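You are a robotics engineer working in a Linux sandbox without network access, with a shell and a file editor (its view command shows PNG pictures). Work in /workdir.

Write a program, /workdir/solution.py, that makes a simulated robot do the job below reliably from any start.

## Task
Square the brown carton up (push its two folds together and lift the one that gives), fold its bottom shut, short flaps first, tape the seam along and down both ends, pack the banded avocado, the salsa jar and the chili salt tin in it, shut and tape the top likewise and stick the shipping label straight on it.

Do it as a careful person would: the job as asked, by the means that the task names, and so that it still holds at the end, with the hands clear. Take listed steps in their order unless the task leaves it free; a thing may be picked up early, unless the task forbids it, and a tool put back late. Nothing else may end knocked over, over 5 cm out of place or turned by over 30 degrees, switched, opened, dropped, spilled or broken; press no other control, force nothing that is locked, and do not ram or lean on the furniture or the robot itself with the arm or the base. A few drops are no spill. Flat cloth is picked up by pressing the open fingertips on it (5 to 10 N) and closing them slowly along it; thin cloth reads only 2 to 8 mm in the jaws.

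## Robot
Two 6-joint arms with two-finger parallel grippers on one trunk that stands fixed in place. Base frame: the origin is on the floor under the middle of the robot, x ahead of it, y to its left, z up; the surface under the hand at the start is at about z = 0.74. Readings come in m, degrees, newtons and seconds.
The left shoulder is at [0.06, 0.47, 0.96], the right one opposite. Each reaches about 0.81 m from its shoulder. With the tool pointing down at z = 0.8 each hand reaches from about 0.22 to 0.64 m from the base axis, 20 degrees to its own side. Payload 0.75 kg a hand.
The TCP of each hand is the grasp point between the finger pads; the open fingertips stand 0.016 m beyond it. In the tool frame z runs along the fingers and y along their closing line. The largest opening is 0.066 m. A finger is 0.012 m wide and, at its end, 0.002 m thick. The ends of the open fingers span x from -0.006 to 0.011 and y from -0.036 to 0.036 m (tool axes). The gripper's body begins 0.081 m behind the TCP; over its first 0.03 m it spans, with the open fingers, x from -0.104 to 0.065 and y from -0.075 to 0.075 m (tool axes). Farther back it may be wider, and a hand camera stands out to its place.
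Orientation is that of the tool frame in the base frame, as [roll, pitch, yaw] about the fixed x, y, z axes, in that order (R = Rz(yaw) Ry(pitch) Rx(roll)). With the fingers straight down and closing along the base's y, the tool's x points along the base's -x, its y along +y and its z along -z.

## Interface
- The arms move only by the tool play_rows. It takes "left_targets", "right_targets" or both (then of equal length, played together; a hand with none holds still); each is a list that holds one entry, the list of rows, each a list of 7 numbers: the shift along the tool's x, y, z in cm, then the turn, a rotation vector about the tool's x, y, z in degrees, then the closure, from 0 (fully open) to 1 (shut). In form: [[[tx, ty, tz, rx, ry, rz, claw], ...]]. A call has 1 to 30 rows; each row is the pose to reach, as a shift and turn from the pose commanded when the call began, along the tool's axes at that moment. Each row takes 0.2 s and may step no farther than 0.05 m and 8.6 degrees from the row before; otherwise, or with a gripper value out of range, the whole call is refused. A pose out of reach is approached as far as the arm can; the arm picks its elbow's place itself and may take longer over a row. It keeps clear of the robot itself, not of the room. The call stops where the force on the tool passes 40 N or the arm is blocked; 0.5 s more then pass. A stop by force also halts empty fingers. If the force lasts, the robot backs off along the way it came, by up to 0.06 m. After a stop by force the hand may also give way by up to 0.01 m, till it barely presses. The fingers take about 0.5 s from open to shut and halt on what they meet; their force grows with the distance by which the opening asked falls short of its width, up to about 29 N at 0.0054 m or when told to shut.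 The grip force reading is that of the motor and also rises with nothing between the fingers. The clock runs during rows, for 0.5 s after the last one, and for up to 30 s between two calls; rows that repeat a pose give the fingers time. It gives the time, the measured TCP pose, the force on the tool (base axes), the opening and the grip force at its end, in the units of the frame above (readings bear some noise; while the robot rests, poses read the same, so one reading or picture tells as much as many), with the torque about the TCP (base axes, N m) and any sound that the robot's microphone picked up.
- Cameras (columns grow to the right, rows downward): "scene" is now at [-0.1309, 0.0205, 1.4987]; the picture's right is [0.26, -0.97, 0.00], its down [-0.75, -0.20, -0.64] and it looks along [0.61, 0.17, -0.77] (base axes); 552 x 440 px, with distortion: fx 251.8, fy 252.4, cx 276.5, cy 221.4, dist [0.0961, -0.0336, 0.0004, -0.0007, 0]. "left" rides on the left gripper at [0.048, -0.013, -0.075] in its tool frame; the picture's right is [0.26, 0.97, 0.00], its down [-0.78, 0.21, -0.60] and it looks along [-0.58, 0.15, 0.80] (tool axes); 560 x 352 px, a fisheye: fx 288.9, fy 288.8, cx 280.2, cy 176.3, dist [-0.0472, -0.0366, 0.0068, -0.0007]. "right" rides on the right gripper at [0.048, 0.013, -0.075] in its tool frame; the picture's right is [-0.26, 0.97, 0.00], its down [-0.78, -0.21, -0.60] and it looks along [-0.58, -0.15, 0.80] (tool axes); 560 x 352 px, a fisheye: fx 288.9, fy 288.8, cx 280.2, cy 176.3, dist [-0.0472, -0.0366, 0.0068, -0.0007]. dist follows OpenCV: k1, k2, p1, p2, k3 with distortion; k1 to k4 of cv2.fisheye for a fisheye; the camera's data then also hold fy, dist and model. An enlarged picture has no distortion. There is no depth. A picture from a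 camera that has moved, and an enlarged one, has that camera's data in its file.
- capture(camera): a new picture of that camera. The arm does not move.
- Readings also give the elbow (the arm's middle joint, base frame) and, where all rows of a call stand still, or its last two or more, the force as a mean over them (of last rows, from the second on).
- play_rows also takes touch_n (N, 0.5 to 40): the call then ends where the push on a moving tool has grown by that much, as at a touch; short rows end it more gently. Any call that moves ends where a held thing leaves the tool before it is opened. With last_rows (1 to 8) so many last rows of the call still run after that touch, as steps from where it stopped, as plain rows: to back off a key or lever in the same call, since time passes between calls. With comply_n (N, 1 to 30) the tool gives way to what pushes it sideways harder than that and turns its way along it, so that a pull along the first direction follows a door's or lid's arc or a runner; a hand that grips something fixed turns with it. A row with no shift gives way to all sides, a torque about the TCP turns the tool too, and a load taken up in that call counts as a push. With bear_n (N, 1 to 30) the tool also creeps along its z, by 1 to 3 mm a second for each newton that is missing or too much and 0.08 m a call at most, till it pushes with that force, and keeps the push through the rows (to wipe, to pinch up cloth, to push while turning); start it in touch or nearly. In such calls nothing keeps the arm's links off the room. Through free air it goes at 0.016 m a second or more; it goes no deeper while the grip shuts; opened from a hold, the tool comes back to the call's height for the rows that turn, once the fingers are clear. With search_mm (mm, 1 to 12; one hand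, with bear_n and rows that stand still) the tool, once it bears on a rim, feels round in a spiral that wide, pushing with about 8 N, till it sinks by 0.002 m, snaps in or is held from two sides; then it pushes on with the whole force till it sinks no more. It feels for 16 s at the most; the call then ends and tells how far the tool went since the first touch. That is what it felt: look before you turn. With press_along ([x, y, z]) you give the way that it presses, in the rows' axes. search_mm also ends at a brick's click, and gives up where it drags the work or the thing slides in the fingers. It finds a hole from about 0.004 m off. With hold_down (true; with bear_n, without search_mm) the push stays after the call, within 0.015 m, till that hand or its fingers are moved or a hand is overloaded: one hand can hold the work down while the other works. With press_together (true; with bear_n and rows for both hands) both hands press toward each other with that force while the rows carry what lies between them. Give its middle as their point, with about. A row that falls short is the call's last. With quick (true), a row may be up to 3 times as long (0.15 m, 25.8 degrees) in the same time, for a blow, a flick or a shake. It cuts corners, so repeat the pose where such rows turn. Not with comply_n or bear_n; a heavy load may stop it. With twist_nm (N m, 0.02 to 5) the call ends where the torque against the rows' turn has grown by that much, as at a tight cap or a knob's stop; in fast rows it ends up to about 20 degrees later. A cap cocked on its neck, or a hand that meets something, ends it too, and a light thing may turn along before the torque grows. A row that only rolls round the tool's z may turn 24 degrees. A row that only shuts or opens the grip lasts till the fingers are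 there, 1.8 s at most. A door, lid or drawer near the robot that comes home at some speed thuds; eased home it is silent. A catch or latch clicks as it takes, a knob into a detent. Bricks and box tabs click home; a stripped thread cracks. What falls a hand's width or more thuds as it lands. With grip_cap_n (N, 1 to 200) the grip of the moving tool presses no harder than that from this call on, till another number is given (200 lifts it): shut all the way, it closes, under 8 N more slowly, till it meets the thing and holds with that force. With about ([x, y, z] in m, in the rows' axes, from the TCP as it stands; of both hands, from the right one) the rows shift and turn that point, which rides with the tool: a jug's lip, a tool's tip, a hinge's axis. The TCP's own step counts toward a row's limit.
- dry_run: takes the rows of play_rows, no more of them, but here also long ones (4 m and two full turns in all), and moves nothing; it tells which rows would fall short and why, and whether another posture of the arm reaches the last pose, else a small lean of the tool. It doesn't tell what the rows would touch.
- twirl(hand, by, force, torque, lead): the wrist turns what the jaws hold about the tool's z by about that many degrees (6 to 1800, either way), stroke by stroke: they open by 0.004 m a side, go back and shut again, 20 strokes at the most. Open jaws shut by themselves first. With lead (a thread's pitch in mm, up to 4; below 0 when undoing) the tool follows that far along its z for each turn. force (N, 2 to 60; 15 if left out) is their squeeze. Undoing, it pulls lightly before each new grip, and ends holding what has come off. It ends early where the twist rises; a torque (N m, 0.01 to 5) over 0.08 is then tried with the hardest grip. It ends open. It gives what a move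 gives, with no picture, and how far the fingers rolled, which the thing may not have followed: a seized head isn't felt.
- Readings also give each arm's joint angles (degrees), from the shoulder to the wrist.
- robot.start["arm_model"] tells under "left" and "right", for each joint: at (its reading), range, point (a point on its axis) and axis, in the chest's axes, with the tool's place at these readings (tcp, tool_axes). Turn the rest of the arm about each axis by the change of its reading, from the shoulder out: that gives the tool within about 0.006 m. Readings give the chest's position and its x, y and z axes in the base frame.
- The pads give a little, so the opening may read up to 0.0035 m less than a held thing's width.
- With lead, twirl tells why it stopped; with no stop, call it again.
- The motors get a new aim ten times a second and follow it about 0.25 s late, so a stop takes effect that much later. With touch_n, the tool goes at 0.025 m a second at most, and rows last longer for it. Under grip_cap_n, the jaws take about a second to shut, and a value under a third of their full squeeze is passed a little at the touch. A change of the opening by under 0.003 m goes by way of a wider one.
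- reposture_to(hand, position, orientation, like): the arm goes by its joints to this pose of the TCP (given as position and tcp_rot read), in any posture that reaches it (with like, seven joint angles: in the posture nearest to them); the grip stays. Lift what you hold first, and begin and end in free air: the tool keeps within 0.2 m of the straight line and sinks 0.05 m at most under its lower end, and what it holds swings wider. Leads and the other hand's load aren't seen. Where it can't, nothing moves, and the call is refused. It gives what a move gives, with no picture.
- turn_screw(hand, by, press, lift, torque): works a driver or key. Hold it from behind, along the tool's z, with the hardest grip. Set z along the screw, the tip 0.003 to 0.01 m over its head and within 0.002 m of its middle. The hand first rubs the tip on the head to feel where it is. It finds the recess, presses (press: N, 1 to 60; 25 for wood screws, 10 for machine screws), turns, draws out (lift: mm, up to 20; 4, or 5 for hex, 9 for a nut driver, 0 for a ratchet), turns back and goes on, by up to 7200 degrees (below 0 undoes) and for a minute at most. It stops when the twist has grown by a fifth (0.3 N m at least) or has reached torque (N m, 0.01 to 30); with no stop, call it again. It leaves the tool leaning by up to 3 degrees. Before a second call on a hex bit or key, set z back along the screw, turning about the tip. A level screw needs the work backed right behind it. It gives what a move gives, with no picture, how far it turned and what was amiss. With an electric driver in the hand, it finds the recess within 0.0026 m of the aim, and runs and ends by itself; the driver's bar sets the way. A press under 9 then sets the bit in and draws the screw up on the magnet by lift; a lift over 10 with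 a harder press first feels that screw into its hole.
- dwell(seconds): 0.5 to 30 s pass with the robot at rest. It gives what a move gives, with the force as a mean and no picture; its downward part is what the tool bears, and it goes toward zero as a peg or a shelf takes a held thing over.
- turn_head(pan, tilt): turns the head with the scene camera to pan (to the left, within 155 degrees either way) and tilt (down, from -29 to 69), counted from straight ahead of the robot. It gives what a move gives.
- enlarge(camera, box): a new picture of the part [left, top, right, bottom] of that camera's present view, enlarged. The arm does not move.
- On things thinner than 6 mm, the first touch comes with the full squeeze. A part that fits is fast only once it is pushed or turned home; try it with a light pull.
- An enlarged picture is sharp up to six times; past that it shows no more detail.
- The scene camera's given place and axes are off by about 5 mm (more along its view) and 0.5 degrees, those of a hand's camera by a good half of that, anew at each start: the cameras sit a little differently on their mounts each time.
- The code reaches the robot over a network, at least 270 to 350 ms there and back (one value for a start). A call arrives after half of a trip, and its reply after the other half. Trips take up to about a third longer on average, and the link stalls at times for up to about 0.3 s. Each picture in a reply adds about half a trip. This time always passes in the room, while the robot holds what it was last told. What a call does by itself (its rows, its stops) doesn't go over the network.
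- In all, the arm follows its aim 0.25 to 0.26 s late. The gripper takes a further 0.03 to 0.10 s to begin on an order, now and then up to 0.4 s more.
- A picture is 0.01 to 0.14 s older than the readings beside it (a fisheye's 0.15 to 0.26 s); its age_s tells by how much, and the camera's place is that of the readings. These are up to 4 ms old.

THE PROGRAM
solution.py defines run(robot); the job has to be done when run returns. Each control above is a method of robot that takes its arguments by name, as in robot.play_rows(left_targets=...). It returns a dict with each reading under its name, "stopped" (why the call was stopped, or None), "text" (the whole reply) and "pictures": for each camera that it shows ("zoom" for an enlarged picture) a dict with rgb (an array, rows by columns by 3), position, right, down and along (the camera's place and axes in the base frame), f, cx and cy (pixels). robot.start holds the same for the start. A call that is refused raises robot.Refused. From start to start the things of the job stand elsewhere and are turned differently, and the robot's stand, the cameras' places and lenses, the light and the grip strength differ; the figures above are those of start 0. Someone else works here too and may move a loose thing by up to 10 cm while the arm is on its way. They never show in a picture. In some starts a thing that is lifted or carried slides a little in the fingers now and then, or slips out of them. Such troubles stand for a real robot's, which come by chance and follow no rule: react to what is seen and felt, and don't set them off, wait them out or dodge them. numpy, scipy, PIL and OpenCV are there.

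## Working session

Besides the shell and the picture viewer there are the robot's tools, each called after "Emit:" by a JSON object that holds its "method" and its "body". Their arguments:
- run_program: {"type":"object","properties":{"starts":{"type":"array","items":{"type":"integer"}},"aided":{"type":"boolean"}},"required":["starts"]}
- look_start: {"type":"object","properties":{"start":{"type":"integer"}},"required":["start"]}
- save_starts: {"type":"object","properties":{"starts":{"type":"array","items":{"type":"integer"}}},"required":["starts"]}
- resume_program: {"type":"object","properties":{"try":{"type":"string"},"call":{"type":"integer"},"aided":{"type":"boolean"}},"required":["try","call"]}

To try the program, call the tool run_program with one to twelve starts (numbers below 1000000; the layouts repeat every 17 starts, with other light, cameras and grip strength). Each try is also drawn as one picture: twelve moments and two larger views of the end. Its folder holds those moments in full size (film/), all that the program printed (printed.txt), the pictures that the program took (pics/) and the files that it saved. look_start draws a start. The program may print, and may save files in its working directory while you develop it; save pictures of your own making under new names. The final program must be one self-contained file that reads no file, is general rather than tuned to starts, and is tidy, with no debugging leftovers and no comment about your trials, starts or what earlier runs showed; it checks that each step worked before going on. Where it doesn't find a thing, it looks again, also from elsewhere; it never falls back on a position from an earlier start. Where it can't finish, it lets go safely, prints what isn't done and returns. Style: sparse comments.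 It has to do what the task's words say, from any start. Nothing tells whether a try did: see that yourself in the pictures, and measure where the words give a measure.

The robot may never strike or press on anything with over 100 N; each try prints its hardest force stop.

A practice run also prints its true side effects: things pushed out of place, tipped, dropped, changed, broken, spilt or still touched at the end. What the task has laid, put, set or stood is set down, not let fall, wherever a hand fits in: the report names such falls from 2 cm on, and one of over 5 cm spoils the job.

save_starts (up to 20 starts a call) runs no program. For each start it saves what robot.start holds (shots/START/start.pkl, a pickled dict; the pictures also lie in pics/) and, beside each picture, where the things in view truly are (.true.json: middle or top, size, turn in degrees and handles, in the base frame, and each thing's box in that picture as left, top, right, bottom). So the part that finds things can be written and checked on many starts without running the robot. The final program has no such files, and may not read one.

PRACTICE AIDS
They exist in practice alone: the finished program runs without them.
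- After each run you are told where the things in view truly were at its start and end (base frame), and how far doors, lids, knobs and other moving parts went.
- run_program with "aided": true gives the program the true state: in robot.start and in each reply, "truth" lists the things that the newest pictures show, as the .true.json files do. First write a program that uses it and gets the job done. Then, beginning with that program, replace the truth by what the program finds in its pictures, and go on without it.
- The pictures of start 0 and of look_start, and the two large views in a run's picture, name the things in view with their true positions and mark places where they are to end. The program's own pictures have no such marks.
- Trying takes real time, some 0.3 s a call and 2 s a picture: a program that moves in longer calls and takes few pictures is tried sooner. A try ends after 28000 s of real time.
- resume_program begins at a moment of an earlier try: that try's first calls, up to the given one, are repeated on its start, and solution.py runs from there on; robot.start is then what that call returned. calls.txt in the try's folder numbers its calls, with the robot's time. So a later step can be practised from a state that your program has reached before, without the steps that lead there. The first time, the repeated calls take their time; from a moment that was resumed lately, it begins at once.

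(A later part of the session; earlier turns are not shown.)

```bash
cd /workdir; cat src/20_camera.py src/30_calib.py src/40_sight.py src/45_carton.py
```

```text
# ---------------------------------------------------------------- pictures

class View:
    def __init__(self, picture, correction=np.zeros(6)):
        self.data, self.rgb = picture, picture['rgb'].astype(np.float32)
        self.f, self.centre = picture['f'], vec(picture['cx'], picture['cy'])
        self.size = vec(*picture['rgb'].shape[1::-1])
        self.correct(correction)

    def correct(self, correction):
        d = self.data
        self.axes = turn(correction[:3]) @ np.c_[d['right'], d['down'], d['along']]
        self.origin = np.array(d['position']) + correction[3:]

    def project(self, points):
        """Pixels of points; lens distortion is left out, since only enlarged pictures are measured."""
        v = (np.asarray(points) - self.origin) @ self.axes
        return self.centre + self.f * v[..., :2] / v[..., 2:]

    def ray(self, pixels):
        xy = (np.asarray(pixels, float) - self.centre) / self.f
        return np.concatenate([xy, np.ones_like(xy[..., :1])], -1) @ self.axes.T

    def lift(self, pixels, height):
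        d = self.ray(pixels)
        return self.origin + d * (height - self.origin[2]) / d[..., 2:]

    def metres_per_pixel(self, point):
        return (point - self.origin) @ self.axes[:, 2] / self.f


def sample(image, pixels, border=cv2.BORDER_REPLICATE):
    flat = np.asarray(pixels, np.float32).reshape(1, -1, 2)
    parts = [cv2.remap(image, flat[:, i:i + 30000], None, cv2.INTER_LINEAR, borderMode=border)[0]
             for i in range(0, flat.shape[1], 30000)]
    return np.concatenate(parts).reshape(*np.shape(pixels)[:-1], *image.shape[2:])


class Eye:
    """The head camera, with the error of its mount taken out."""

    def __init__(self, rig):
        self.rig, self.correction = rig, np.zeros(6)
        rig.call('turn_head', pan=-10, tilt=48)
        self.whole = rig.call('capture', camera='scene')['pictures']['scene']

    def look(self, point, radius):
        w = self.whole
        v = (point - w['position']) @ np.c_[w['right'], w['down'], w['along']]
        xy = v[:2] / v[2]
        r2 = xy @ xy
        middle = vec(w['cx'], w['cy']) + w['f'] * xy * (1 + w['dist'][0] * r2 + w['dist'][1] * r2 ** 2)
        size = vec(*w['rgb'].shape[1::-1])
        half = np.minimum(size / size[1] * radius * w['f'] / v[2], size / 2)
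        middle = np.clip(middle, half, size - half)
        box = [int(round(c)) for c in (*(middle - half), *(middle + half))]
        return View(self.rig.call('enlarge', camera='scene', box=box)['pictures']['zoom'], self.correction)


# ---------------------------------------------------------------- calibration

PARK = {'left': (vec(0.25, 0.45, 1.04), tool(0, 0)), 'right': (vec(0.25, -0.48, 1.04), tool(0, 0))}
SHOW_POSES = {
    'left': [(0.26, 0.14, 0.92, 160, 45, -160), (0.38, -0.08, 0.90, -110, 50, 0), (0.23, -0.12, 1.05, -110, 60, 0),
             (0.25, -0.21, 0.98, -110, 70, -90), (0.23, -0.17, 1.07, -110, 100, -160),
             (0.39, -0.15, 0.92, -90, 85, -130), (0.29, 0.14, 0.89, -90, 50, -110), (0.24, 0.14, 0.96, -130, 80, -120)],
    'right': [(0.29, -0.28, 0.87, 160, 35, 30), (0.39, -0.29, 0.88, 140, 35, 10), (0.22, -0.20, 1.03, 80, 55, -40),
              (0.22, 0.04, 1.01, 160, 80, 10), (0.26, 0.14, 0.95, 130, 55, 100), (0.31, 0.14, 0.90, 120, 60, 120),
              (0.32, -0.25, 0.94, 140, 75, 130), (0.39, -0.26, 0.93, 70, 75, 120)]}
FINGER_END = np.array([(x, y, 16.3) for x in (-1.5, 9.1) for y in (0.3, 1.1)]
                      + [(x, y, -12) for x in (-11.6, 13.6) for y in (2.7, 14.4)]) / 1000


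def finger_ends(gap):
    """Corners of the ends of both fingers in tool axes, the four at the tip first."""
    return (FINGER_END + Y * gap / 2) * vec([1, 1, 1], [1, -1, 1])[:, None]


def finger_outline(view, p, R, gap):
    """Points of the fingers' outline in tool axes, with their outward normals in the picture."""
    points, normals = [], []
    for corners in finger_ends(gap):
        uv = view.project(p + corners @ R.T)
        hull = cv2.convexHull(uv.astype(np.float32), returnPoints=False)[:, 0]
        for a, b in zip(hull, np.roll(hull, -1)):
            length = norm(uv[b] - uv[a])
            if min(a, b) < 4 and length > 4:
                n = vec(uv[b, 1] - uv[a, 1], uv[a, 0] - uv[b, 0]) / length
                for t in np.linspace(0.15, 0.85, 5 if length > 15 else 2):
                    points.append(corners[a] + t * (corners[b] - corners[a]))
                    normals.append(n * np.sign(n @ (uv[a] - uv.mean(0))))
    return np.array(points), np.array(normals)


class Sighting:
    """One picture of a hand's open fingers."""

    def __init__(self, hand, q, gap, view):
        self.hand, self.q, self.gap, self.view = hand, q, gap, view
        warm = np.log(view.rgb[..., 0] - 0.5 * view.rgb[..., 2] + 30)
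        self.image = cv2.GaussianBlur(warm, (0, 0), 1.2)
        self.points = self.normals = self.found = None

    def pixels(self, x):
        self.view.correct(x[12:])
        p, R, _ = forward(self.hand, self.q + (x[:6] if self.hand == 'left' else x[6:12]))
        return self.view.project(p + self.points @ R.T)

    def search(self, x, reach, each):
        """Finds the outline within reach (m) of where x puts it, as a whole or point by point."""
        self.view.correct(x[12:])
        p, R, _ = forward(self.hand, self.q + (x[:6] if self.hand == 'left' else x[6:12]))
        self.points, self.normals = finger_outline(self.view, p, R, self.gap)
        self.scale = self.view.metres_per_pixel(p)
        uv, n, span = self.pixels(x), self.normals, reach / self.scale
        if each:
            tried = uv + np.arange(-span, span, 0.25)[:, None, None] * n
            rise = sample(self.image, tried + 1.5 * n) - sample(self.image, tried - 1.5 * n)
            self.found, self.weight = tried[rise.argmax(0), np.arange(len(uv))], rise.max(0) > 0.2
        else:
            grid = np.arange(-span, span, 2)
            tried = uv + np.stack(np.meshgrid(grid, grid), -1).reshape(-1, 1, 2)
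            rise = np.clip(sample(self.image, tried + 5 * n) - sample(self.image, tried - 5 * n), -0.6, 0.6)
            self.found, self.weight = tried[rise.mean(1).argmax()], np.full(len(uv), 1.0)

    def errors(self, x):
        return ((self.pixels(x) - self.found) * self.normals).sum(1) * self.scale * 1000 * self.weight


def fit_offsets(sightings):
    """Joint offsets of both arms and the camera's correction that explain the sightings."""
    spread = np.r_[[1, 1, 1, 2.5, 2.5, 2.5] * 2, [0.4] * 3, [0.004] * 3]
    x = np.zeros(18)
    for reach, each in ((0.04, False), (0.012, False), (0.004, True), (0.003, True)):
        for s in sightings:
            s.search(x, reach, each)
        x = least_squares(lambda x: np.concatenate([0.2 * soft(s.errors(x), 1.5) for s in sightings] + [x / spread]),
                          x, x_scale=spread, ftol=1e-4).x
    agree = np.concatenate([(np.abs(s.errors(x)) < 1.5) & s.weight for s in sightings])
    return x, agree.mean()


def calibrate(rig, eye):
    sightings = []
    for hand in HANDS:
        for *p, azimuth, tilt, roll in SHOW_POSES[hand]:
            try:
                rig.reposture(hand, vec(*p), tool(azimuth, tilt, roll))
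            except Failed:
                continue
            sightings.append(Sighting(hand, rig.joints(hand), rig.gap(hand), eye.look(rig.tip(hand), 0.075)))
        rig.reposture(hand, *PARK[hand])
    x, agreement = fit_offsets(sightings)
    if agreement < 0.5:
        raise Failed('the fingers were not seen well enough to guide the arms')
    rig.arms['left'].offset, rig.arms['right'].offset, eye.correction = np.split(x, 3)
    for hand in HANDS:
        rig.move(**{hand: PARK[hand]})



# ---------------------------------------------------------------- finding things by their colours

# Bounds of brightness, red over green and green over blue, as logarithms relative to the table's wood.
TONES = {'card': ((-0.1, 0.44), (-0.135, -0.05), (-0.26, -0.04)),
         'tray': ((-0.2, 0.9), (-0.25, -0.11), (-0.32, 0)),
         'yellow': ((-0.9, 0.8), (-0.2, 0.3), (0.42, 4)),
         'gold': ((-0.8, 0.4), (-0.2, -0.02), (0.08, 0.5)),
         'peel': ((-3, -0.2), (-0.8, -0.23), (-0.36, 0.7)),
         'red': ((-2, 0.4), (0.45, 3), (-0.7, -0.05)),
         'tape': ((-1.6, 0.3), (0.05, 0.35), (0.2, 1.1)),
         'white': ((0.35, 2), (-0.42, -0.19), (-0.62, -0.28)),
         'slate': ((-3, 0), (-0.8, -0.24), (-1, -0.4)),
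         'shade': ((-3, -0.05), (-0.3, 0.2), (-0.4, 0.3))}


def tones(rgb):
    level = np.log(cv2.GaussianBlur(rgb, (0, 0), 0.8) + 8)
    return np.stack([level.mean(-1), level[..., 0] - level[..., 1], level[..., 1] - level[..., 2]], -1)


def wood_tone(view):
    """The table is the most strongly coloured of the large surfaces in front of the robot."""
    seen = sample(tones(view.rgb), view.project(lattice((300, 620), (-620, 320), (740, 740))))
    colour = seen[:, 1] + seen[:, 2]
    low, high = np.percentile(colour, (60, 88))
    return np.median(seen[(colour > low) & (colour < high)], 0)


def likeness(view, wood, name):
    low, high = np.array(TONES[name]).T + wood
    tone = tones(view.rgb)
    return np.clip(np.minimum(tone - low, high - tone) / vec(0.2, 0.04, 0.08) + 0.5, 0, 1).min(-1).astype(np.float32)


def cuboid(*spans):
    return np.stack(np.meshgrid(*spans), -1).reshape(-1, 3) / 1000


def drum(radius, heights, x=0, y=0):
    return np.array([(x + radius * cos(a), y + radius * sin(a), z) for a in range(0, 360, 15) for z in heights]) / 1000


class Thing:
    """Something that lies on the table, made of convex parts (corners, tone, weight) about its place."""

    def __init__(self, name, height, parts, period=360):
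        self.name, self.height, self.parts, self.period = name, height, parts, period
        self.radius = max(np.linalg.norm(corners, axis=1).max() for corners, _, weight in parts if weight)
        self.place, self.yaw, self.score = None, 0, 0

    def blocks(self):
        blocks = []
        for corners, _, _ in self.parts:
            low, high = np.r_[corners.min(0)[:2], TABLE - self.place[2]], corners.max(0)
            size = high - low + 0.004
            blocks.append(Block(self.place + rz(self.yaw) @ (low + high) / 2, rz(self.yaw), size,
                                size[:2].min() / 2 if len(corners) > 8 else 0.004))
        return blocks

    def match(self, view, wood, near, reach, yaws, pitch):
        """Tries every place within reach of near and every yaw; the parts must show and stand out from round them."""
        near, rim = vec(near[0], near[1], self.height), max(2, int(0.008 / pitch))
        half = int(1.2 * self.radius / pitch) + rim + 2
        ticks = np.arange(-half - int(reach / pitch), half + int(reach / pitch) + 1) * pitch
        pixels = view.project(near + np.stack(np.meshgrid(ticks, ticks, 0.0), -1)[:, :, 0])
        parts = [part for part in self.parts if part[2]]
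        plans = {tone: sample(likeness(view, wood, tone), pixels, cv2.BORDER_CONSTANT) for _, tone, _ in parts}
        self.score = -1
        for yaw in yaws:
            total = 0
            for corners, tone, weight in parts:
                outline = (view.lift(view.project(near + corners @ rz(yaw).T), self.height) - near)[:, :2] / pitch + half
                inside = np.zeros((2 * half + 1,) * 2, np.uint8)
                cv2.fillConvexPoly(inside, cv2.convexHull(np.int32(outline * 16)), 255, cv2.LINE_AA, 4)
                ring = cv2.dilate(inside, cv2.getStructuringElement(cv2.MORPH_ELLIPSE, (2 * rim + 1,) * 2)) - inside
                kernel = np.float32(inside / inside.sum() - 0.7 * ring / ring.sum())
                total = total + weight * cv2.matchTemplate(plans[tone], kernel, cv2.TM_CCORR)
            _, score, _, (i, j) = cv2.minMaxLoc(total)
            if score > self.score:
                self.score, self.yaw, self.place = score, wrap(yaw), near + vec(ticks[i + half], ticks[j + half], 0)

    def search(self, view, wood, near, reach):
        self.match(view, wood, near, reach, np.arange(0, self.period, min(15, 1 / self.radius)), self.radius / 30 + 0.001)

    def refine(self, view, wood):
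        for reach, steps in ((0.012, np.arange(-12, 13, 3)), (0.004, np.arange(-2, 2.1, 0.5))):
            self.match(view, wood, self.place, reach, self.yaw + (steps if self.period > 1 else vec(0)),
                       min(0.001, self.radius / 80))


def egg():
    """The avocado, with its widest section at x = 0."""
    rings = [((47 if a < 90 else 36) * cos(a), 27 * sin(a)) for a in range(0, 181, 15)]
    return np.array([(x, r * cos(a), r * sin(a)) for x, r in rings for a in range(0, 360, 20)]) / 1000


GOODS = ('tin', 'avocado', 'jar')
TRAY_FLOOR, LABEL_HEIGHT = TABLE + 0.005, TABLE + 0.075


def known_things():
    return {thing.name: thing for thing in (
        Thing('flat carton', TABLE + 0.01, [(cuboid((-170, 170), (-120, 120), (0,)), 'card', 0.85)]
              + [(cuboid((-33, -26), (52 * s, 118 * s), (0,)), 'shade', 0.075) for s in (-1, 1)]),
        Thing('tray', TABLE + 0.013, [(cuboid((-100, 100), (-80, 80), (-8, 0)), 'tray', 1)], 180),
        Thing('avocado', TRAY_FLOOR + 0.027, [(egg(), 'peel', 1.2), (cuboid((-6, 6), (-14, 14), (25,)), 'peel', -0.15)]),
        Thing('jar', TRAY_FLOOR + 0.066, [(drum(21.5, (0,)), 'gold', 1), (drum(22, (-32,)), 'yellow', -0.5),
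                                          (drum(25, (-14,)), 'red', 0)], 1),
        Thing('tin', TRAY_FLOOR + 0.032, [(drum(24, (-32, 0)), 'yellow', 1)], 1),
        Thing('label', LABEL_HEIGHT, [(cuboid((-57, 57), (-38, 38), (0,)), 'white', 0.7),
                                      (cuboid((-31, 82), (-60, 60), (-70, 0)), 'slate', 0.3)]),
        Thing('tape gun', TABLE + 0.029, [(cuboid((-153, -33), (-28.5, -6.5), (-18, 18)), 'red', 0.45),
                                          (drum(36, (25,), 33.5, 7.5), 'red', 0.35),
                                          (drum(55, (-24, 24), 33.5, 7.5), 'tape', 0.2),
                                          (cuboid((85, 153), (-62, -25), (-29, 29)), 'slate', 0)]))}


# ---------------------------------------------------------------- the opened carton

LENGTH, WIDTH, WALL, FLAP, CARD = 0.2, 0.14, 0.102, 0.07, 0.0035
END, HALF_WIDTH, HALF_DEPTH, SHORT_DROP = LENGTH / 2 + CARD, WIDTH / 2 + CARD, WALL / 2, 0.004
FLAPS = ('far', 'left', 'near', 'right')


def anneal(score, start, spread, scales):
    """The parameters near start with the best score(candidates, scale), sought on ever finer scales."""
    random = np.random.default_rng(0)
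    tried = start + spread * random.normal(size=(6000, len(start)))
    for scale in scales:
        value = score(tried, scale) - 0.002 * (((tried - start) / (spread + 1e-9)) ** 2).sum(1)
        best = tried[np.argsort(-value)[:60]]
        noise = np.minimum(spread, np.maximum(0.5 * best.std(0), spread * scale * 25))
        tried = np.repeat(best, 20, 0)
        tried += noise * random.normal(size=tried.shape) * (random.random(tried.shape) < 0.5)
        tried[::20] = best
    return best[:5].mean(0), score(best[:1], scales[-1])[0]


def hidden(origin, points, panels):
    """Which points lie behind one of the panels (corner and two sides each), seen from origin."""
    behind = np.zeros(len(points), bool)
    for corner, a, b in panels:
        s, t, out = (np.linalg.inv(np.c_[a, b, unit(np.cross(a, b))]) @ (np.vstack([origin, points]) - corner).T)
        part = out[0] / (out[0] - out[1:])
        s, t = s[0] + part * (s[1:] - s[0]), t[0] + part * (t[1:] - t[0])
        behind |= (out[0] * out[1:] < 0) & (np.abs(out[1:]) > 0.003) & (np.abs(s - 0.5) < 0.49) & (np.abs(t - 0.5) < 0.49)
    return behind


class Carton:
    """Middle of the rim; u runs along the seam, n across it to the left; depth is from the rim to the other end."""

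    def __init__(self, centre, yaw, depth, lying=False):
        self.centre, self.yaw, self.depth, self.lying = centre, yaw, depth, lying
        self.skew, self.flaps, self.score = 0, dict.fromkeys(FLAPS, 0), 0

    @property
    def u(self):
        return rz(self.yaw)[:, 0]

    @property
    def n(self):
        return rz(self.yaw)[:, 1]

    def at(self, along, across=0, up=0):
        return self.centre + self.u * along + self.n * across + Z * up

    def hinge(self, name):
        """Middle of a flap's hinge and the level direction in which the flap folds."""
        if name in ('near', 'far'):
            side = 1 if name == 'far' else -1
            return self.at(side * LENGTH / 2, 0, -SHORT_DROP), rz(self.skew) @ self.u * -side
        side = 1 if name == 'left' else -1
        return self.centre + rz(self.skew) @ self.n * side * WIDTH / 2, self.n * -side

    def on_flap(self, name, angle, radius, off=0):
        """A point over the outer face of a flap that is folded in by angle, and that face's normal."""
        hinge, inward = self.hinge(name)
        normal = Z * sin(angle) - inward * cos(angle)
        return hinge + (inward * sin(angle) + Z * cos(angle)) * radius + normal * (CARD + off), normal

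    def lowest(self, *names):
        return min(self.flaps[name] for name in names)

    @property
    def axes(self):
        return rz(self.yaw) @ turn(X * 90 * self.lying)

    @property
    def middle(self):
        return self.centre - self.axes[:, 2] * HALF_DEPTH

    def placed(self, middle, yaw):
        """A copy in the same attitude, with the middle of its walls over another place."""
        other = copy.copy(self)
        other.yaw = yaw
        other.centre = self.centre + (middle - other.middle) * vec(1, 1, 0)
        return other

    def block(self):
        top = max(FLAP * cos(self.lowest(*FLAPS)), CARD)
        return Block(self.centre + self.axes[:, 2] * (top - self.depth) / 2, self.axes,
                     (2 * END, 2 * HALF_WIDTH, top + self.depth))

    def edges(self, x):
        """End points of each side's six edges for rows x of (x, y, yaw, skew, four flap angles)."""
        zero = 0 * x[:, :1]
        u, n = X + zero, np.c_[-sin(x[:, 3]), cos(x[:, 3]), zero]
        square = np.cross(n, Z)
        sides = ((u * LENGTH, n * WIDTH, square), (n * WIDTH, u * LENGTH, Y + zero),
                 (-u * LENGTH, n * WIDTH, -square), (-n * WIDTH, u * LENGTH, -Y + zero))
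        edges = []
        for k, (middle, side, out) in enumerate(sides):
            angle, short = x[:, 4 + k, None], k % 2 == 0
            hinge, span = middle / 2 - Z * SHORT_DROP * short, side * (0.48 if short else 0.5)
            root = hinge + (out * cos(angle) + Z * sin(angle)) * CARD / 2
            free = root + (Z * cos(angle) - out * sin(angle)) * FLAP
            wall, foot = hinge + out * CARD, middle / 2 + out * CARD - Z * self.depth
            corner = side * (0.52 if k in (0, 3) else -0.52)
            edges += [(free - span, free + span), (root - span, free - span), (root + span, free + span),
                      (wall - span, wall + span), (foot - span, foot + span), (foot + corner, wall + corner)]
        local = np.moveaxis(np.array(edges), 2, 0) @ turn(X * 90 * self.lying).T
        c, s = cos(x[:, 2, None, None]), sin(x[:, 2, None, None])
        return np.stack([x[:, 0, None, None] + c * local[..., 0] - s * local[..., 1],
                         x[:, 1, None, None] + s * local[..., 0] + c * local[..., 1], self.centre[2] + local[..., 2]], -1)

    def fit(self, view, reach, skew):
        """Lays the carton's edges on those of the picture."""
        level, size = tones(view.rgb)[..., 0], view.metres_per_pixel(self.centre)
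        along = (np.arange(9) + 0.5)[:, None] / 9
        x = vec(*self.centre[:2], self.yaw, self.skew, *self.flaps.values())
        bent = np.where(x[4:] > 85, 0.0, np.where(x[4:] > 15, 8, 4))

        def score(tried, scale):
            ends = view.project(self.edges(tried)).astype(np.float32)
            run = ends[:, :, 1] - ends[:, :, 0]
            across = run[..., ::-1] * vec(1, -1) / (np.linalg.norm(run, axis=-1, keepdims=True) + 1e-6) * scale / size
            pixels = (ends[:, :, :1] + along * run[:, :, None]).reshape(len(tried), -1, 3, 2)[:, seen]
            across = np.repeat(across, 3, 1)[:, seen, None]
            image = cv2.GaussianBlur(level, (0, 0), 0.7 * scale / size)
            step = np.abs((sample(image, pixels + across) - sample(image, pixels - across)).mean(-1))
            return step / (step + 0.15) @ weight[seen] / weight[seen].sum()

        for spread, scales in ((vec(reach, reach, reach * 330, skew, *bent / 2), (0.005, 0.004, 0.003, 0.002, 0.002)),
                               (vec(0.003, 0.003, 1.5, min(skew, 2), *bent), (0.002, 0.0015, 0.001, 0.001, 0.001))):
            e = self.edges(x[None])[0]
            middles = (e[:, :1] + along[1::3] * (e[:, 1:] - e[:, :1])).reshape(-1, 3)
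            panels = [(e[k + 1, 0], e[k + 2, 0] - e[k + 1, 0], e[k + 1, 1] - e[k + 1, 0]) for k in range(0, 24, 6)] \
                + [(e[k + 4, 0], e[k + 4, 1] - e[k + 4, 0], e[k + 3, 0] - e[k + 4, 0]) for k in range(0, 24, 6)]
            kinds = [(2 * (angle < 89), 1, 1, min(1, abs(angle) / 40), 0.7, 1.5) for angle in x[4:]]
            weight = np.repeat(np.ravel(kinds) * np.linalg.norm(e[:, 1] - e[:, 0], axis=1) ** 0.5, 3)
            seen = ~hidden(view.origin, middles, panels)
            x, self.score = anneal(score, x, spread, scales)
        self.centre, self.yaw, self.skew = vec(*x[:2], self.centre[2]), x[2], x[3]
        self.flaps = dict(zip(FLAPS, x[4:]))
```

```bash
cd /workdir; cat src/50_scene.py src/55_square.py
```

```text
# ---------------------------------------------------------------- what is where

WORK_X, WORK_YAW = 0.395, -32
PLATFORM = Block(vec(-0.11, 0, 0.415), np.eye(3), (0.6, 2, 0.83))
LEAFLET = Block(vec(0.78, -0.2, 0.83), turn(Y * 25), (0.2, 0.7, 0.34))


class Scene:
    def __init__(self, rig, eye):
        self.rig, self.eye, self.things, self.carton = rig, eye, known_things(), None
        self.wood = wood_tone(eye.look(vec(WORK_X, -0.17, TABLE), 0.5))
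        self.work, self.gun_home, self.gun_higher = None, None, 0

    def floor(self, place):
        return TRAY_FLOOR if self.things['tray'].blocks()[0].distance(vec(*place[:2], TRAY_FLOOR)) < 0 else TABLE

    def look_for(self, name, near, reach):
        """Whether the thing shows within reach of near; only then is its known place changed."""
        thing = copy.copy(self.things[name])
        thing.search(self.eye.look(vec(*near[:2], thing.height), 0.85 * reach + thing.radius), self.wood, near, reach)
        if thing.score < 0.25:
            return False
        if name in GOODS:
            thing.height = self.floor(thing.place) + GRASPS[name].rest
        thing.refine(self.eye.look(thing.place, thing.radius + 0.04), self.wood)
        if thing.score < (0.3 if name == 'tray' else 0.45):
            return False
        self.things[name] = thing
        return True

    def find(self, name, near=None, reach=0.12):
        """Looks again with the arms out of the way and over a wider field if the thing does not show."""
        near = self.things[name].place if near is None else near
        if not self.look_for(name, near, reach):
            self.rig.park(*(h for h in HANDS if not self.rig.arms[h].load[0]))
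            if not (self.look_for(name, near, reach) or self.look_for(name, near, reach + 0.15)):
                raise Failed(f'the {name} was not found')
        return self.things[name]

    def table_end(self):
        """How far to the right the wood goes on; a wall may stand beyond."""
        points = lattice((300, 420), (-620, -880), (1000 * TABLE,) * 2).reshape(-1, 9, 3)
        view = self.eye.look(points.mean((0, 1)), 0.2)
        redness = np.sort(sample(tones(view.rgb)[..., 1], view.project(points), cv2.BORDER_CONSTANT), 1)[:, -3]
        return points[np.argmax(np.r_[redness[:-1] < self.wood[1] - 0.06, True]), 0, 1]

    def survey(self):
        self.rig.side = self.table_end() + 0.01
        self.find('tray', vec(0.42, 0.15), 0.25)
        for name in GOODS:
            self.find(name, self.things['tray'].place, 0.15)
        self.find('label', vec(0.55, 0.1), 0.25)
        gun = self.find('tape gun', vec(0.45, -0.45), 0.22)
        self.gun_home = gun.place, gun.yaw
        self.find('flat carton', vec(0.43, -0.17), 0.22)

    def moved(self, name, by=0.005):
        before = self.things[name]
        self.look_for(name, before.place, 0.12)
        now = self.things[name]
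        return norm(now.place - before.place) > by or abs(wrap(now.yaw - before.yaw, now.period)) > 7

    def lost(self, name, slip):
        """Takes the hands away after a slip; the thing is then expected under the place where it fell."""
        self.rig.release(slip.hand)
        self.rig.shift(slip.hand, Z * 0.03, step=0.012, grip_cap_n=200)
        self.rig.park(*HANDS)
        self.things[name].place = vec(*slip.place[:2], self.things[name].height)

    def expect(self, carton):
        self.carton, self.rig.tallest = carton, carton.block()
        return carton

    def fitted(self, carton, reach, skew, *guesses):
        """The carton as it fits a new picture best, with its flaps as expected or as in one of the guesses."""
        view, fits = self.eye.look(carton.block().centre, 0.14 + 2 * reach), []
        for guess in ({}, *guesses):
            fits.append(copy.copy(carton))
            fits[-1].flaps = {**carton.flaps, **guess}
            fits[-1].fit(view, reach, skew)
        return max(fits, key=lambda fit: fit.score + 0.015 * (fit is fits[0]))

    def sees_carton(self, *guesses, reach=0.015, skew=2):
        """Looks over a wider field if the carton is not where it was expected."""
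        best = self.fitted(self.carton, reach, skew, *guesses)
        poor = 0.385 if best.lowest(*FLAPS) > 85 else 0.42
        for reach in (0.035, 0.06, 0.08):
            if best.score < poor + 0.05:
                rough = self.fitted(self.carton, reach, 4, *guesses)
                rough.flaps = self.carton.flaps
                best = max(best, self.fitted(rough, 0.015, 3, *guesses), key=lambda fit: fit.score)
        if best.score > poor:
            self.carton.__dict__.update(best.__dict__)
            self.expect(self.carton)
        return best.score > poor

    def measure(self, *guesses, **field):
        if not self.sees_carton(*guesses, **field):
            raise Failed('the carton was not found')
        return self.carton

    def obstacles(self, *but):
        things = [thing for name, thing in self.things.items() if name not in but and thing.place is not None]
        beyond = Block(vec(0.5, self.rig.side - 0.1, 1), np.eye(3), (2, 0.2, 2))
        blocks = [block for thing in things for block in thing.blocks()] + [PLATFORM, LEAFLET, beyond]
        return blocks + [self.carton.block()] if self.carton and 'carton' not in but else blocks


def clearance(points, blocks):
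    return min(block.distance(points).min() for block in blocks)


def ease(hand, way):
    """How far (degrees or mm, whichever is less) the arm stays from its limits on way."""
    slack = 1000 * (0.6 - max(stretch(hand, *pose[:2]) for pose in way))
    return slack if slack < 0 else min(slack, posture(hand, way)[1])


def easiest(hand, ways, enough=6):
    """The first of ways that leaves the arm enough room, or else the one that leaves it most."""
    return max(ways, key=lambda way: min(enough, ease(hand, way)))


def work_room(scene, place, *but):
    """Distance from the carton, standing at place, to the nearest other thing."""
    walls = lattice((-104, 104), (-74, 74), (20, 20)) @ rz(WORK_YAW).T + place + Z * TABLE
    return clearance(walls, scene.obstacles('carton', 'flat carton', *but))


def work_place(scene):
    """The place for the standing carton that suits both arms best and leaves room beside the tray and the feeder."""
    places = [vec(WORK_X - 0.4 * aside, -0.17 - aside, 0) for aside in np.arange(0, 0.051, 0.005)]
    return max(places, key=lambda place: min(0.019, work_room(scene, place, 'tape gun')))


# ---------------------------------------------------------------- the flat carton

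FOLD, FLAT_WIDTH, FLAT_TOP = 0.17, 0.12, TABLE + 0.011
FLAT_RIM = np.array([p for p in lattice((-170, 170), (-120, 120), (0, 0)) if abs(p[0]) > 0.169 or abs(p[1]) > 0.119])
ANCHOR_GAP, SLIDE, SQUARING_YAW = 0.014, 0.04, -80


def slid(angle):
    return np.interp(angle, (50, 80), (0, SLIDE))


def anchor_pose(fold, yaw, angle=0, push=None):
    """The left fingertips at the left fold; as the wall rises to angle they climb it and lean back."""
    u = rz(yaw)[:, 0]
    tip = fold + u * slid(angle) + (u * cos(angle + 6) + Z * sin(angle + 6)) * np.interp(angle, (34, 52), (0, 0.033))
    return at_tip(tip, tool(yaw, np.interp(angle, (52, 80), (21, 33))), 0, push)


def lifter_pose(fold, yaw, angle=0, push=None):
    """The right fingertips at the right fold, which swings up round the right wall's foot."""
    tip = fold + rz(yaw)[:, 0] * (slid(angle) + WIDTH * (cos(angle) - 1)) + Z * WIDTH * sin(angle)
    return at_tip(tip, tool(yaw + 180, 35, 90), 0.011, push)


def squaring_ways(place, yaw, offset):
    left, right = (vec(*place[:2], TABLE + 0.003) + rz(yaw) @ vec(s * (FOLD + ANCHOR_GAP), offset, 0) for s in (-1, 1))
    return {'left': [anchor_pose(left + Z * 0.05, yaw)] + [anchor_pose(left, yaw, a) for a in (0, 50, 65, 90)],
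            'right': [lifter_pose(right + Z * 0.05, yaw)] + [lifter_pose(right, yaw, a) for a in (0, 30, 60, 90, 125)]}


def lying_centre(place, yaw):
    return vec(*place[:2], TABLE + HALF_WIDTH) + rz(yaw)[:, 0] * (SLIDE + LENGTH / 2 - FOLD)


def hand_room(hand, way, blocks):
    """The least margin (mm or degrees) of a hand and its arm on way."""
    return min(ease(hand, way), 1000 * clearance(np.vstack([hand_points(*pose[:3]) for pose in way]), blocks))


def squaring_margins(blocks, work, place, yaw, offset):
    """Margins (mm or degrees) of carton, hands and arms for squaring the carton up at a place."""
    leaning = lattice((0, 140), (-120, 120), (0, 0)) @ turn(-Y * 128).T + X * (SLIDE - FOLD - CARD) - Z * 0.01
    yield 1000 * clearance(place + np.vstack([FLAT_RIM, leaning]) @ rz(yaw).T, blocks) - 5
    ways = squaring_ways(place, yaw, offset)
    yield hand_room('left', ways['left'], blocks)
    yield hand_room('right', ways['right'][:3], blocks)
    yield ease('right', ways['right'])
    yield ease('right', stand_way(lying_centre(place, yaw), yaw, work, HALF_DEPTH + FLAP))


def best_place(flat, margins, ample, choices=(None,)):
    """The nearest place whose margins are all ample, or else the best one, as (room, place, choice)."""
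    grid, best = [vec(x, y, flat.height) for x in np.arange(0.35, 0.52, 0.01) for y in np.arange(-0.36, 0, 0.01)], (-20, None, 0)
    for place in [flat.place] + sorted(grid, key=lambda place: norm(place - flat.place)):
        for choice in choices:
            for room in accumulate(margins(place, choice), min):
                if room <= best[0]:
                    break
            else:
                best = room, place, choice
        if best[0] > ample:
            break
    return best


def plan_squaring(scene, ample):
    flat, blocks = scene.things['flat carton'], scene.obstacles('flat carton')
    return best_place(flat, lambda place, offset: squaring_margins(blocks, scene.work, place, flat.yaw, offset),
                      ample, (0, -0.03, 0.03))


def dragging_way(hand, tips, blocks):
    """The most upright hand that can take its fingertips along tips."""
    azimuth = heading(tips[0] - SHOULDER[hand])
    ways = [[at_tip(tip, tool(azimuth, tilt), 0) for tip in tips] for tilt in (10, 20, 30, 40, 48)]
    return max(ways, key=lambda way: min(12, hand_room(hand, way, blocks)))


def turning_ways(start, end, yaw, by, blocks):
    """Both hands' ways while they stand across the flat's middle, turn it by an angle and move it from start to end."""
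    across = rz(-by / 2) @ Y
    across = across / max(np.abs(across @ rz(yaw))[:2] / (FOLD - 0.035, FLAT_WIDTH - 0.02))
    return {hand: dragging_way(hand, [vec(*(start + t * (end - start))[:2], FLAT_TOP) + rz(t * by) @ across * side
                                      for t in np.linspace(0, 1, 4)], blocks) for hand, side in zip(HANDS, (1, -1))}


def drag(rig, ways, push=-Z * 6):
    """Presses the fingertips on the flat and draws it along ways, making up for what the soft arms fall behind."""
    for hand, way in ways.items():
        rig.enter(hand, [(way[0][0] + Z * 0.014, *way[0][1:])] + way)
    if all(rig.feel(hand, -Z, norm(push), 0.04) for hand in ways):
        level = vec(1, 1, 0)
        rig.move(**{h: [(rig.goal(h)[0] + pose[0] - way[0][0], None, None, push) for pose in way[1:]]
                    for h, way in ways.items()}, step=0.008)
        for _ in range(3):
            rest = {h: (way[-1][0] - rig.pose(h)[0]) * level for h, way in ways.items()}
            if max(map(norm, rest.values())) > 0.002:
                rig.move(**{h: (rig.goal(h)[0] + rest[h], None, None, push) for h in ways}, step=0.008)
        rig.move(**{h: (rig.goal(h)[0] - rig.lag(h) * level, None, None, push) for h in ways})
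    rig.move(**{h: (rig.goal(h)[0] + Z * 0.03,) for h in ways}, step=0.008)
    rig.park(*ways)


def shift_flat(scene, to):
    flat = scene.things['flat carton']
    tips = [vec(*place[:2], FLAT_TOP) for place in (flat.place, to)]
    drag(scene.rig, {'right': dragging_way('right', tips, scene.obstacles('flat carton'))})
    flat.place = to


def turn_flat(scene):
    """Turns the flat with both hands, stroke by stroke, at a place where its corners stay clear."""
    blocks = scene.obstacles('flat carton')
    for _ in range(9):
        flat = scene.find('flat carton')
        rest = wrap(SQUARING_YAW - flat.yaw)
        if abs(rest) < 6:
            return
        by = rest / np.ceil(abs(rest) / 50)
        swept = np.vstack([FLAT_RIM @ rz(flat.yaw + angle).T for angle in np.linspace(0, rest, 19)])

        def margins(place, _):
            yield 1000 * clearance(place + swept, blocks) - 5
            for hand, way in turning_ways(place, place, flat.yaw, by, blocks).items():
                yield hand_room(hand, way, blocks)

        room, hub, _ = best_place(flat, margins, 10)
        if room < 0:
            raise Failed('there is no room to turn the flat carton')
        ways = turning_ways(flat.place, hub, flat.yaw, by, blocks)
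        if norm(hub - flat.place) < 0.025 and min(hand_room(hand, way, blocks) for hand, way in ways.items()) > room / 2:
            drag(scene.rig, ways)
        else:
            shift_flat(scene, hub)
    raise Failed('the flat carton could not be turned')


def place_flat(scene):
    """Makes room for squaring the carton up, and tells where along its folds the hands are to work."""
    ample = 9
    for _ in range(9):
        flat = scene.find('flat carton')
        room, place, offset = plan_squaring(scene, ample)
        cramped = room < min(ample, 7)
        if (cramped or work_room(scene, scene.work) < 0.018) and gun_aside(scene):
            move_gun(scene, *gun_aside(scene))
        elif cramped and abs(wrap(SQUARING_YAW - flat.yaw)) > 7:
            turn_flat(scene)
        elif place is None:
            break
        elif norm(place - flat.place) < 0.004:
            return offset
        else:
            shift_flat(scene, place)
            ample = max(3, min(ample, room) - 3)
    raise Failed('there is no room to square the carton up')


def lift_fold(rig, folds, yaw, angles, force, step):
    """The right hand pushes its fold toward the left one and lifts it; the left hand takes the push."""
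    u, left, right = rz(yaw)[:, 0], [], []
    for angle in angles:
        wall, push = u * cos(angle) + Z * sin(angle), force * np.interp(angle, (15, 45, 90), (1, 0.8, 0.5))
        on = np.interp(angle, (24, 38), (0, 1))
        left.append(anchor_pose(folds[0], yaw, angle, u * 0.9 * push * on - Z * (20 - 18 * on)))
        right.append(lifter_pose(folds[1], yaw, angle,
                                 -unit(u * LENGTH + wall * WIDTH) * push - wall * np.interp(angle, (6, 15), (0, 2))))
    return rig.move(left=left, right=right, step=step)


def overbend(rig, fold, yaw):
    """The right hand alone holds the carton down and leans it past square, so that it stays open."""
    u = rz(yaw)[:, 0]
    rig.move(right=lifter_pose(fold, yaw, 92, -Z * 14 - u * 5), rows=3)
    rig.move(left=[(rig.goal('left')[0] - u * back + Z * up,) for back, up in ((0.012, 0.005), (0.05, 0.12))])
    rig.park('left')
    rig.move(right=[lifter_pose(fold, yaw, a, turn(np.cross(u, Z) * a) @ (Z * 5 - u * np.interp(a, (90, 130), (14, 6))))
                    for a in (100, 110, 120, 128)], step=0.008)
    rig.call('dwell', seconds=20)
    rig.move(right=[lifter_pose(fold + Z * 0.002, yaw, a) for a in range(120, 79, -10)], step=0.008)
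    rig.shift('right', u * 0.03 + Z * 0.05)


def close_in(rig, u):
    """The right fingertips shove the flat against the left ones; they skim the table, on which they would dig in."""
    level = rig.tip('right')[2] + 0.0015
    for _ in range(6):
        before = rig.tip('right')
        rest = (before - rig.tip('left')) @ u - 2 * FOLD - 0.006
        if rest < 0.002 or not rig.shift('right', -u * min(rest, 0.009) + Z * (level - before[2]), step=0.004):
            break
        if rest < 0.009 and (before - rig.tip('right')) @ u < rest / 4:
            break
    rig.shift('right', -u * (rig.lag('right') @ u), -u * 4)
    rig.feel('right', -Z, 2, 0.015, step=0.003)


def open_flat(scene, offset, force):
    """Tells whether the fold gave."""
    rig, flat = scene.rig, scene.things['flat carton']
    ways, u = squaring_ways(flat.place, flat.yaw, offset), rz(flat.yaw)[:, 0]
    for hand in HANDS:
        rig.enter(hand, ways[hand])
    if scene.moved('flat carton', 0.012):
        return False
    rig.move(**{hand: (ways[hand][1][0] + Z * 0.01,) for hand in HANDS}, step=0.01)
    rig.settle(*HANDS)
    for hand in HANDS:
        rig.feel(hand, -Z, 2, 0.03)
    rig.shift('left', 0, -Z * 20)
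    close_in(rig, u)
    rig.shift('left', 0, -Z * 20)
    rig.shift('right', 0, -u * force - Z * 2)
    folds = rig.tip('left'), rig.goal('right')[0] + rig.goal('right')[1] @ TIP - u * (rig.lag('right') @ u)
    if not (lift_fold(rig, folds, flat.yaw, (0, 2, 4, 8), force, 0.003)
            and lift_fold(rig, folds, flat.yaw, (18, 26, 34), force, 0.008) and -0.009 < rig.lag('right') @ u < 0.016):
        rig.move(right=[(rig.pose('right')[0],), (ways['right'][1][0] + Z * 0.015,)], step=0.008)
        return False
    lift_fold(rig, folds, flat.yaw, (40, 46, 52, 60, 68, 76, 84, 90), force, 0.008)
    scene.expect(Carton(lying_centre(folds[0] + u * (FOLD + 0.005) - rz(flat.yaw)[:, 1] * offset, flat.yaw)
                        - rz(flat.yaw)[:, 1] * HALF_DEPTH, flat.yaw, WALL + FLAP, lying=True)).skew = -7
    overbend(rig, folds[1], flat.yaw)
    return True


def square_up(scene):
    scene.work = work_place(scene)
    for force in (16, 18, 16, 20, 14):
        opened = open_flat(scene, place_flat(scene), force)
        scene.rig.park(*HANDS)
        if opened and scene.sees_carton(reach=0.02, skew=5):
            scene.things['flat carton'].place = None
            return
        scene.carton, scene.rig.tallest = None, TABLE_TOP
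    raise Failed('the fold did not give')
```

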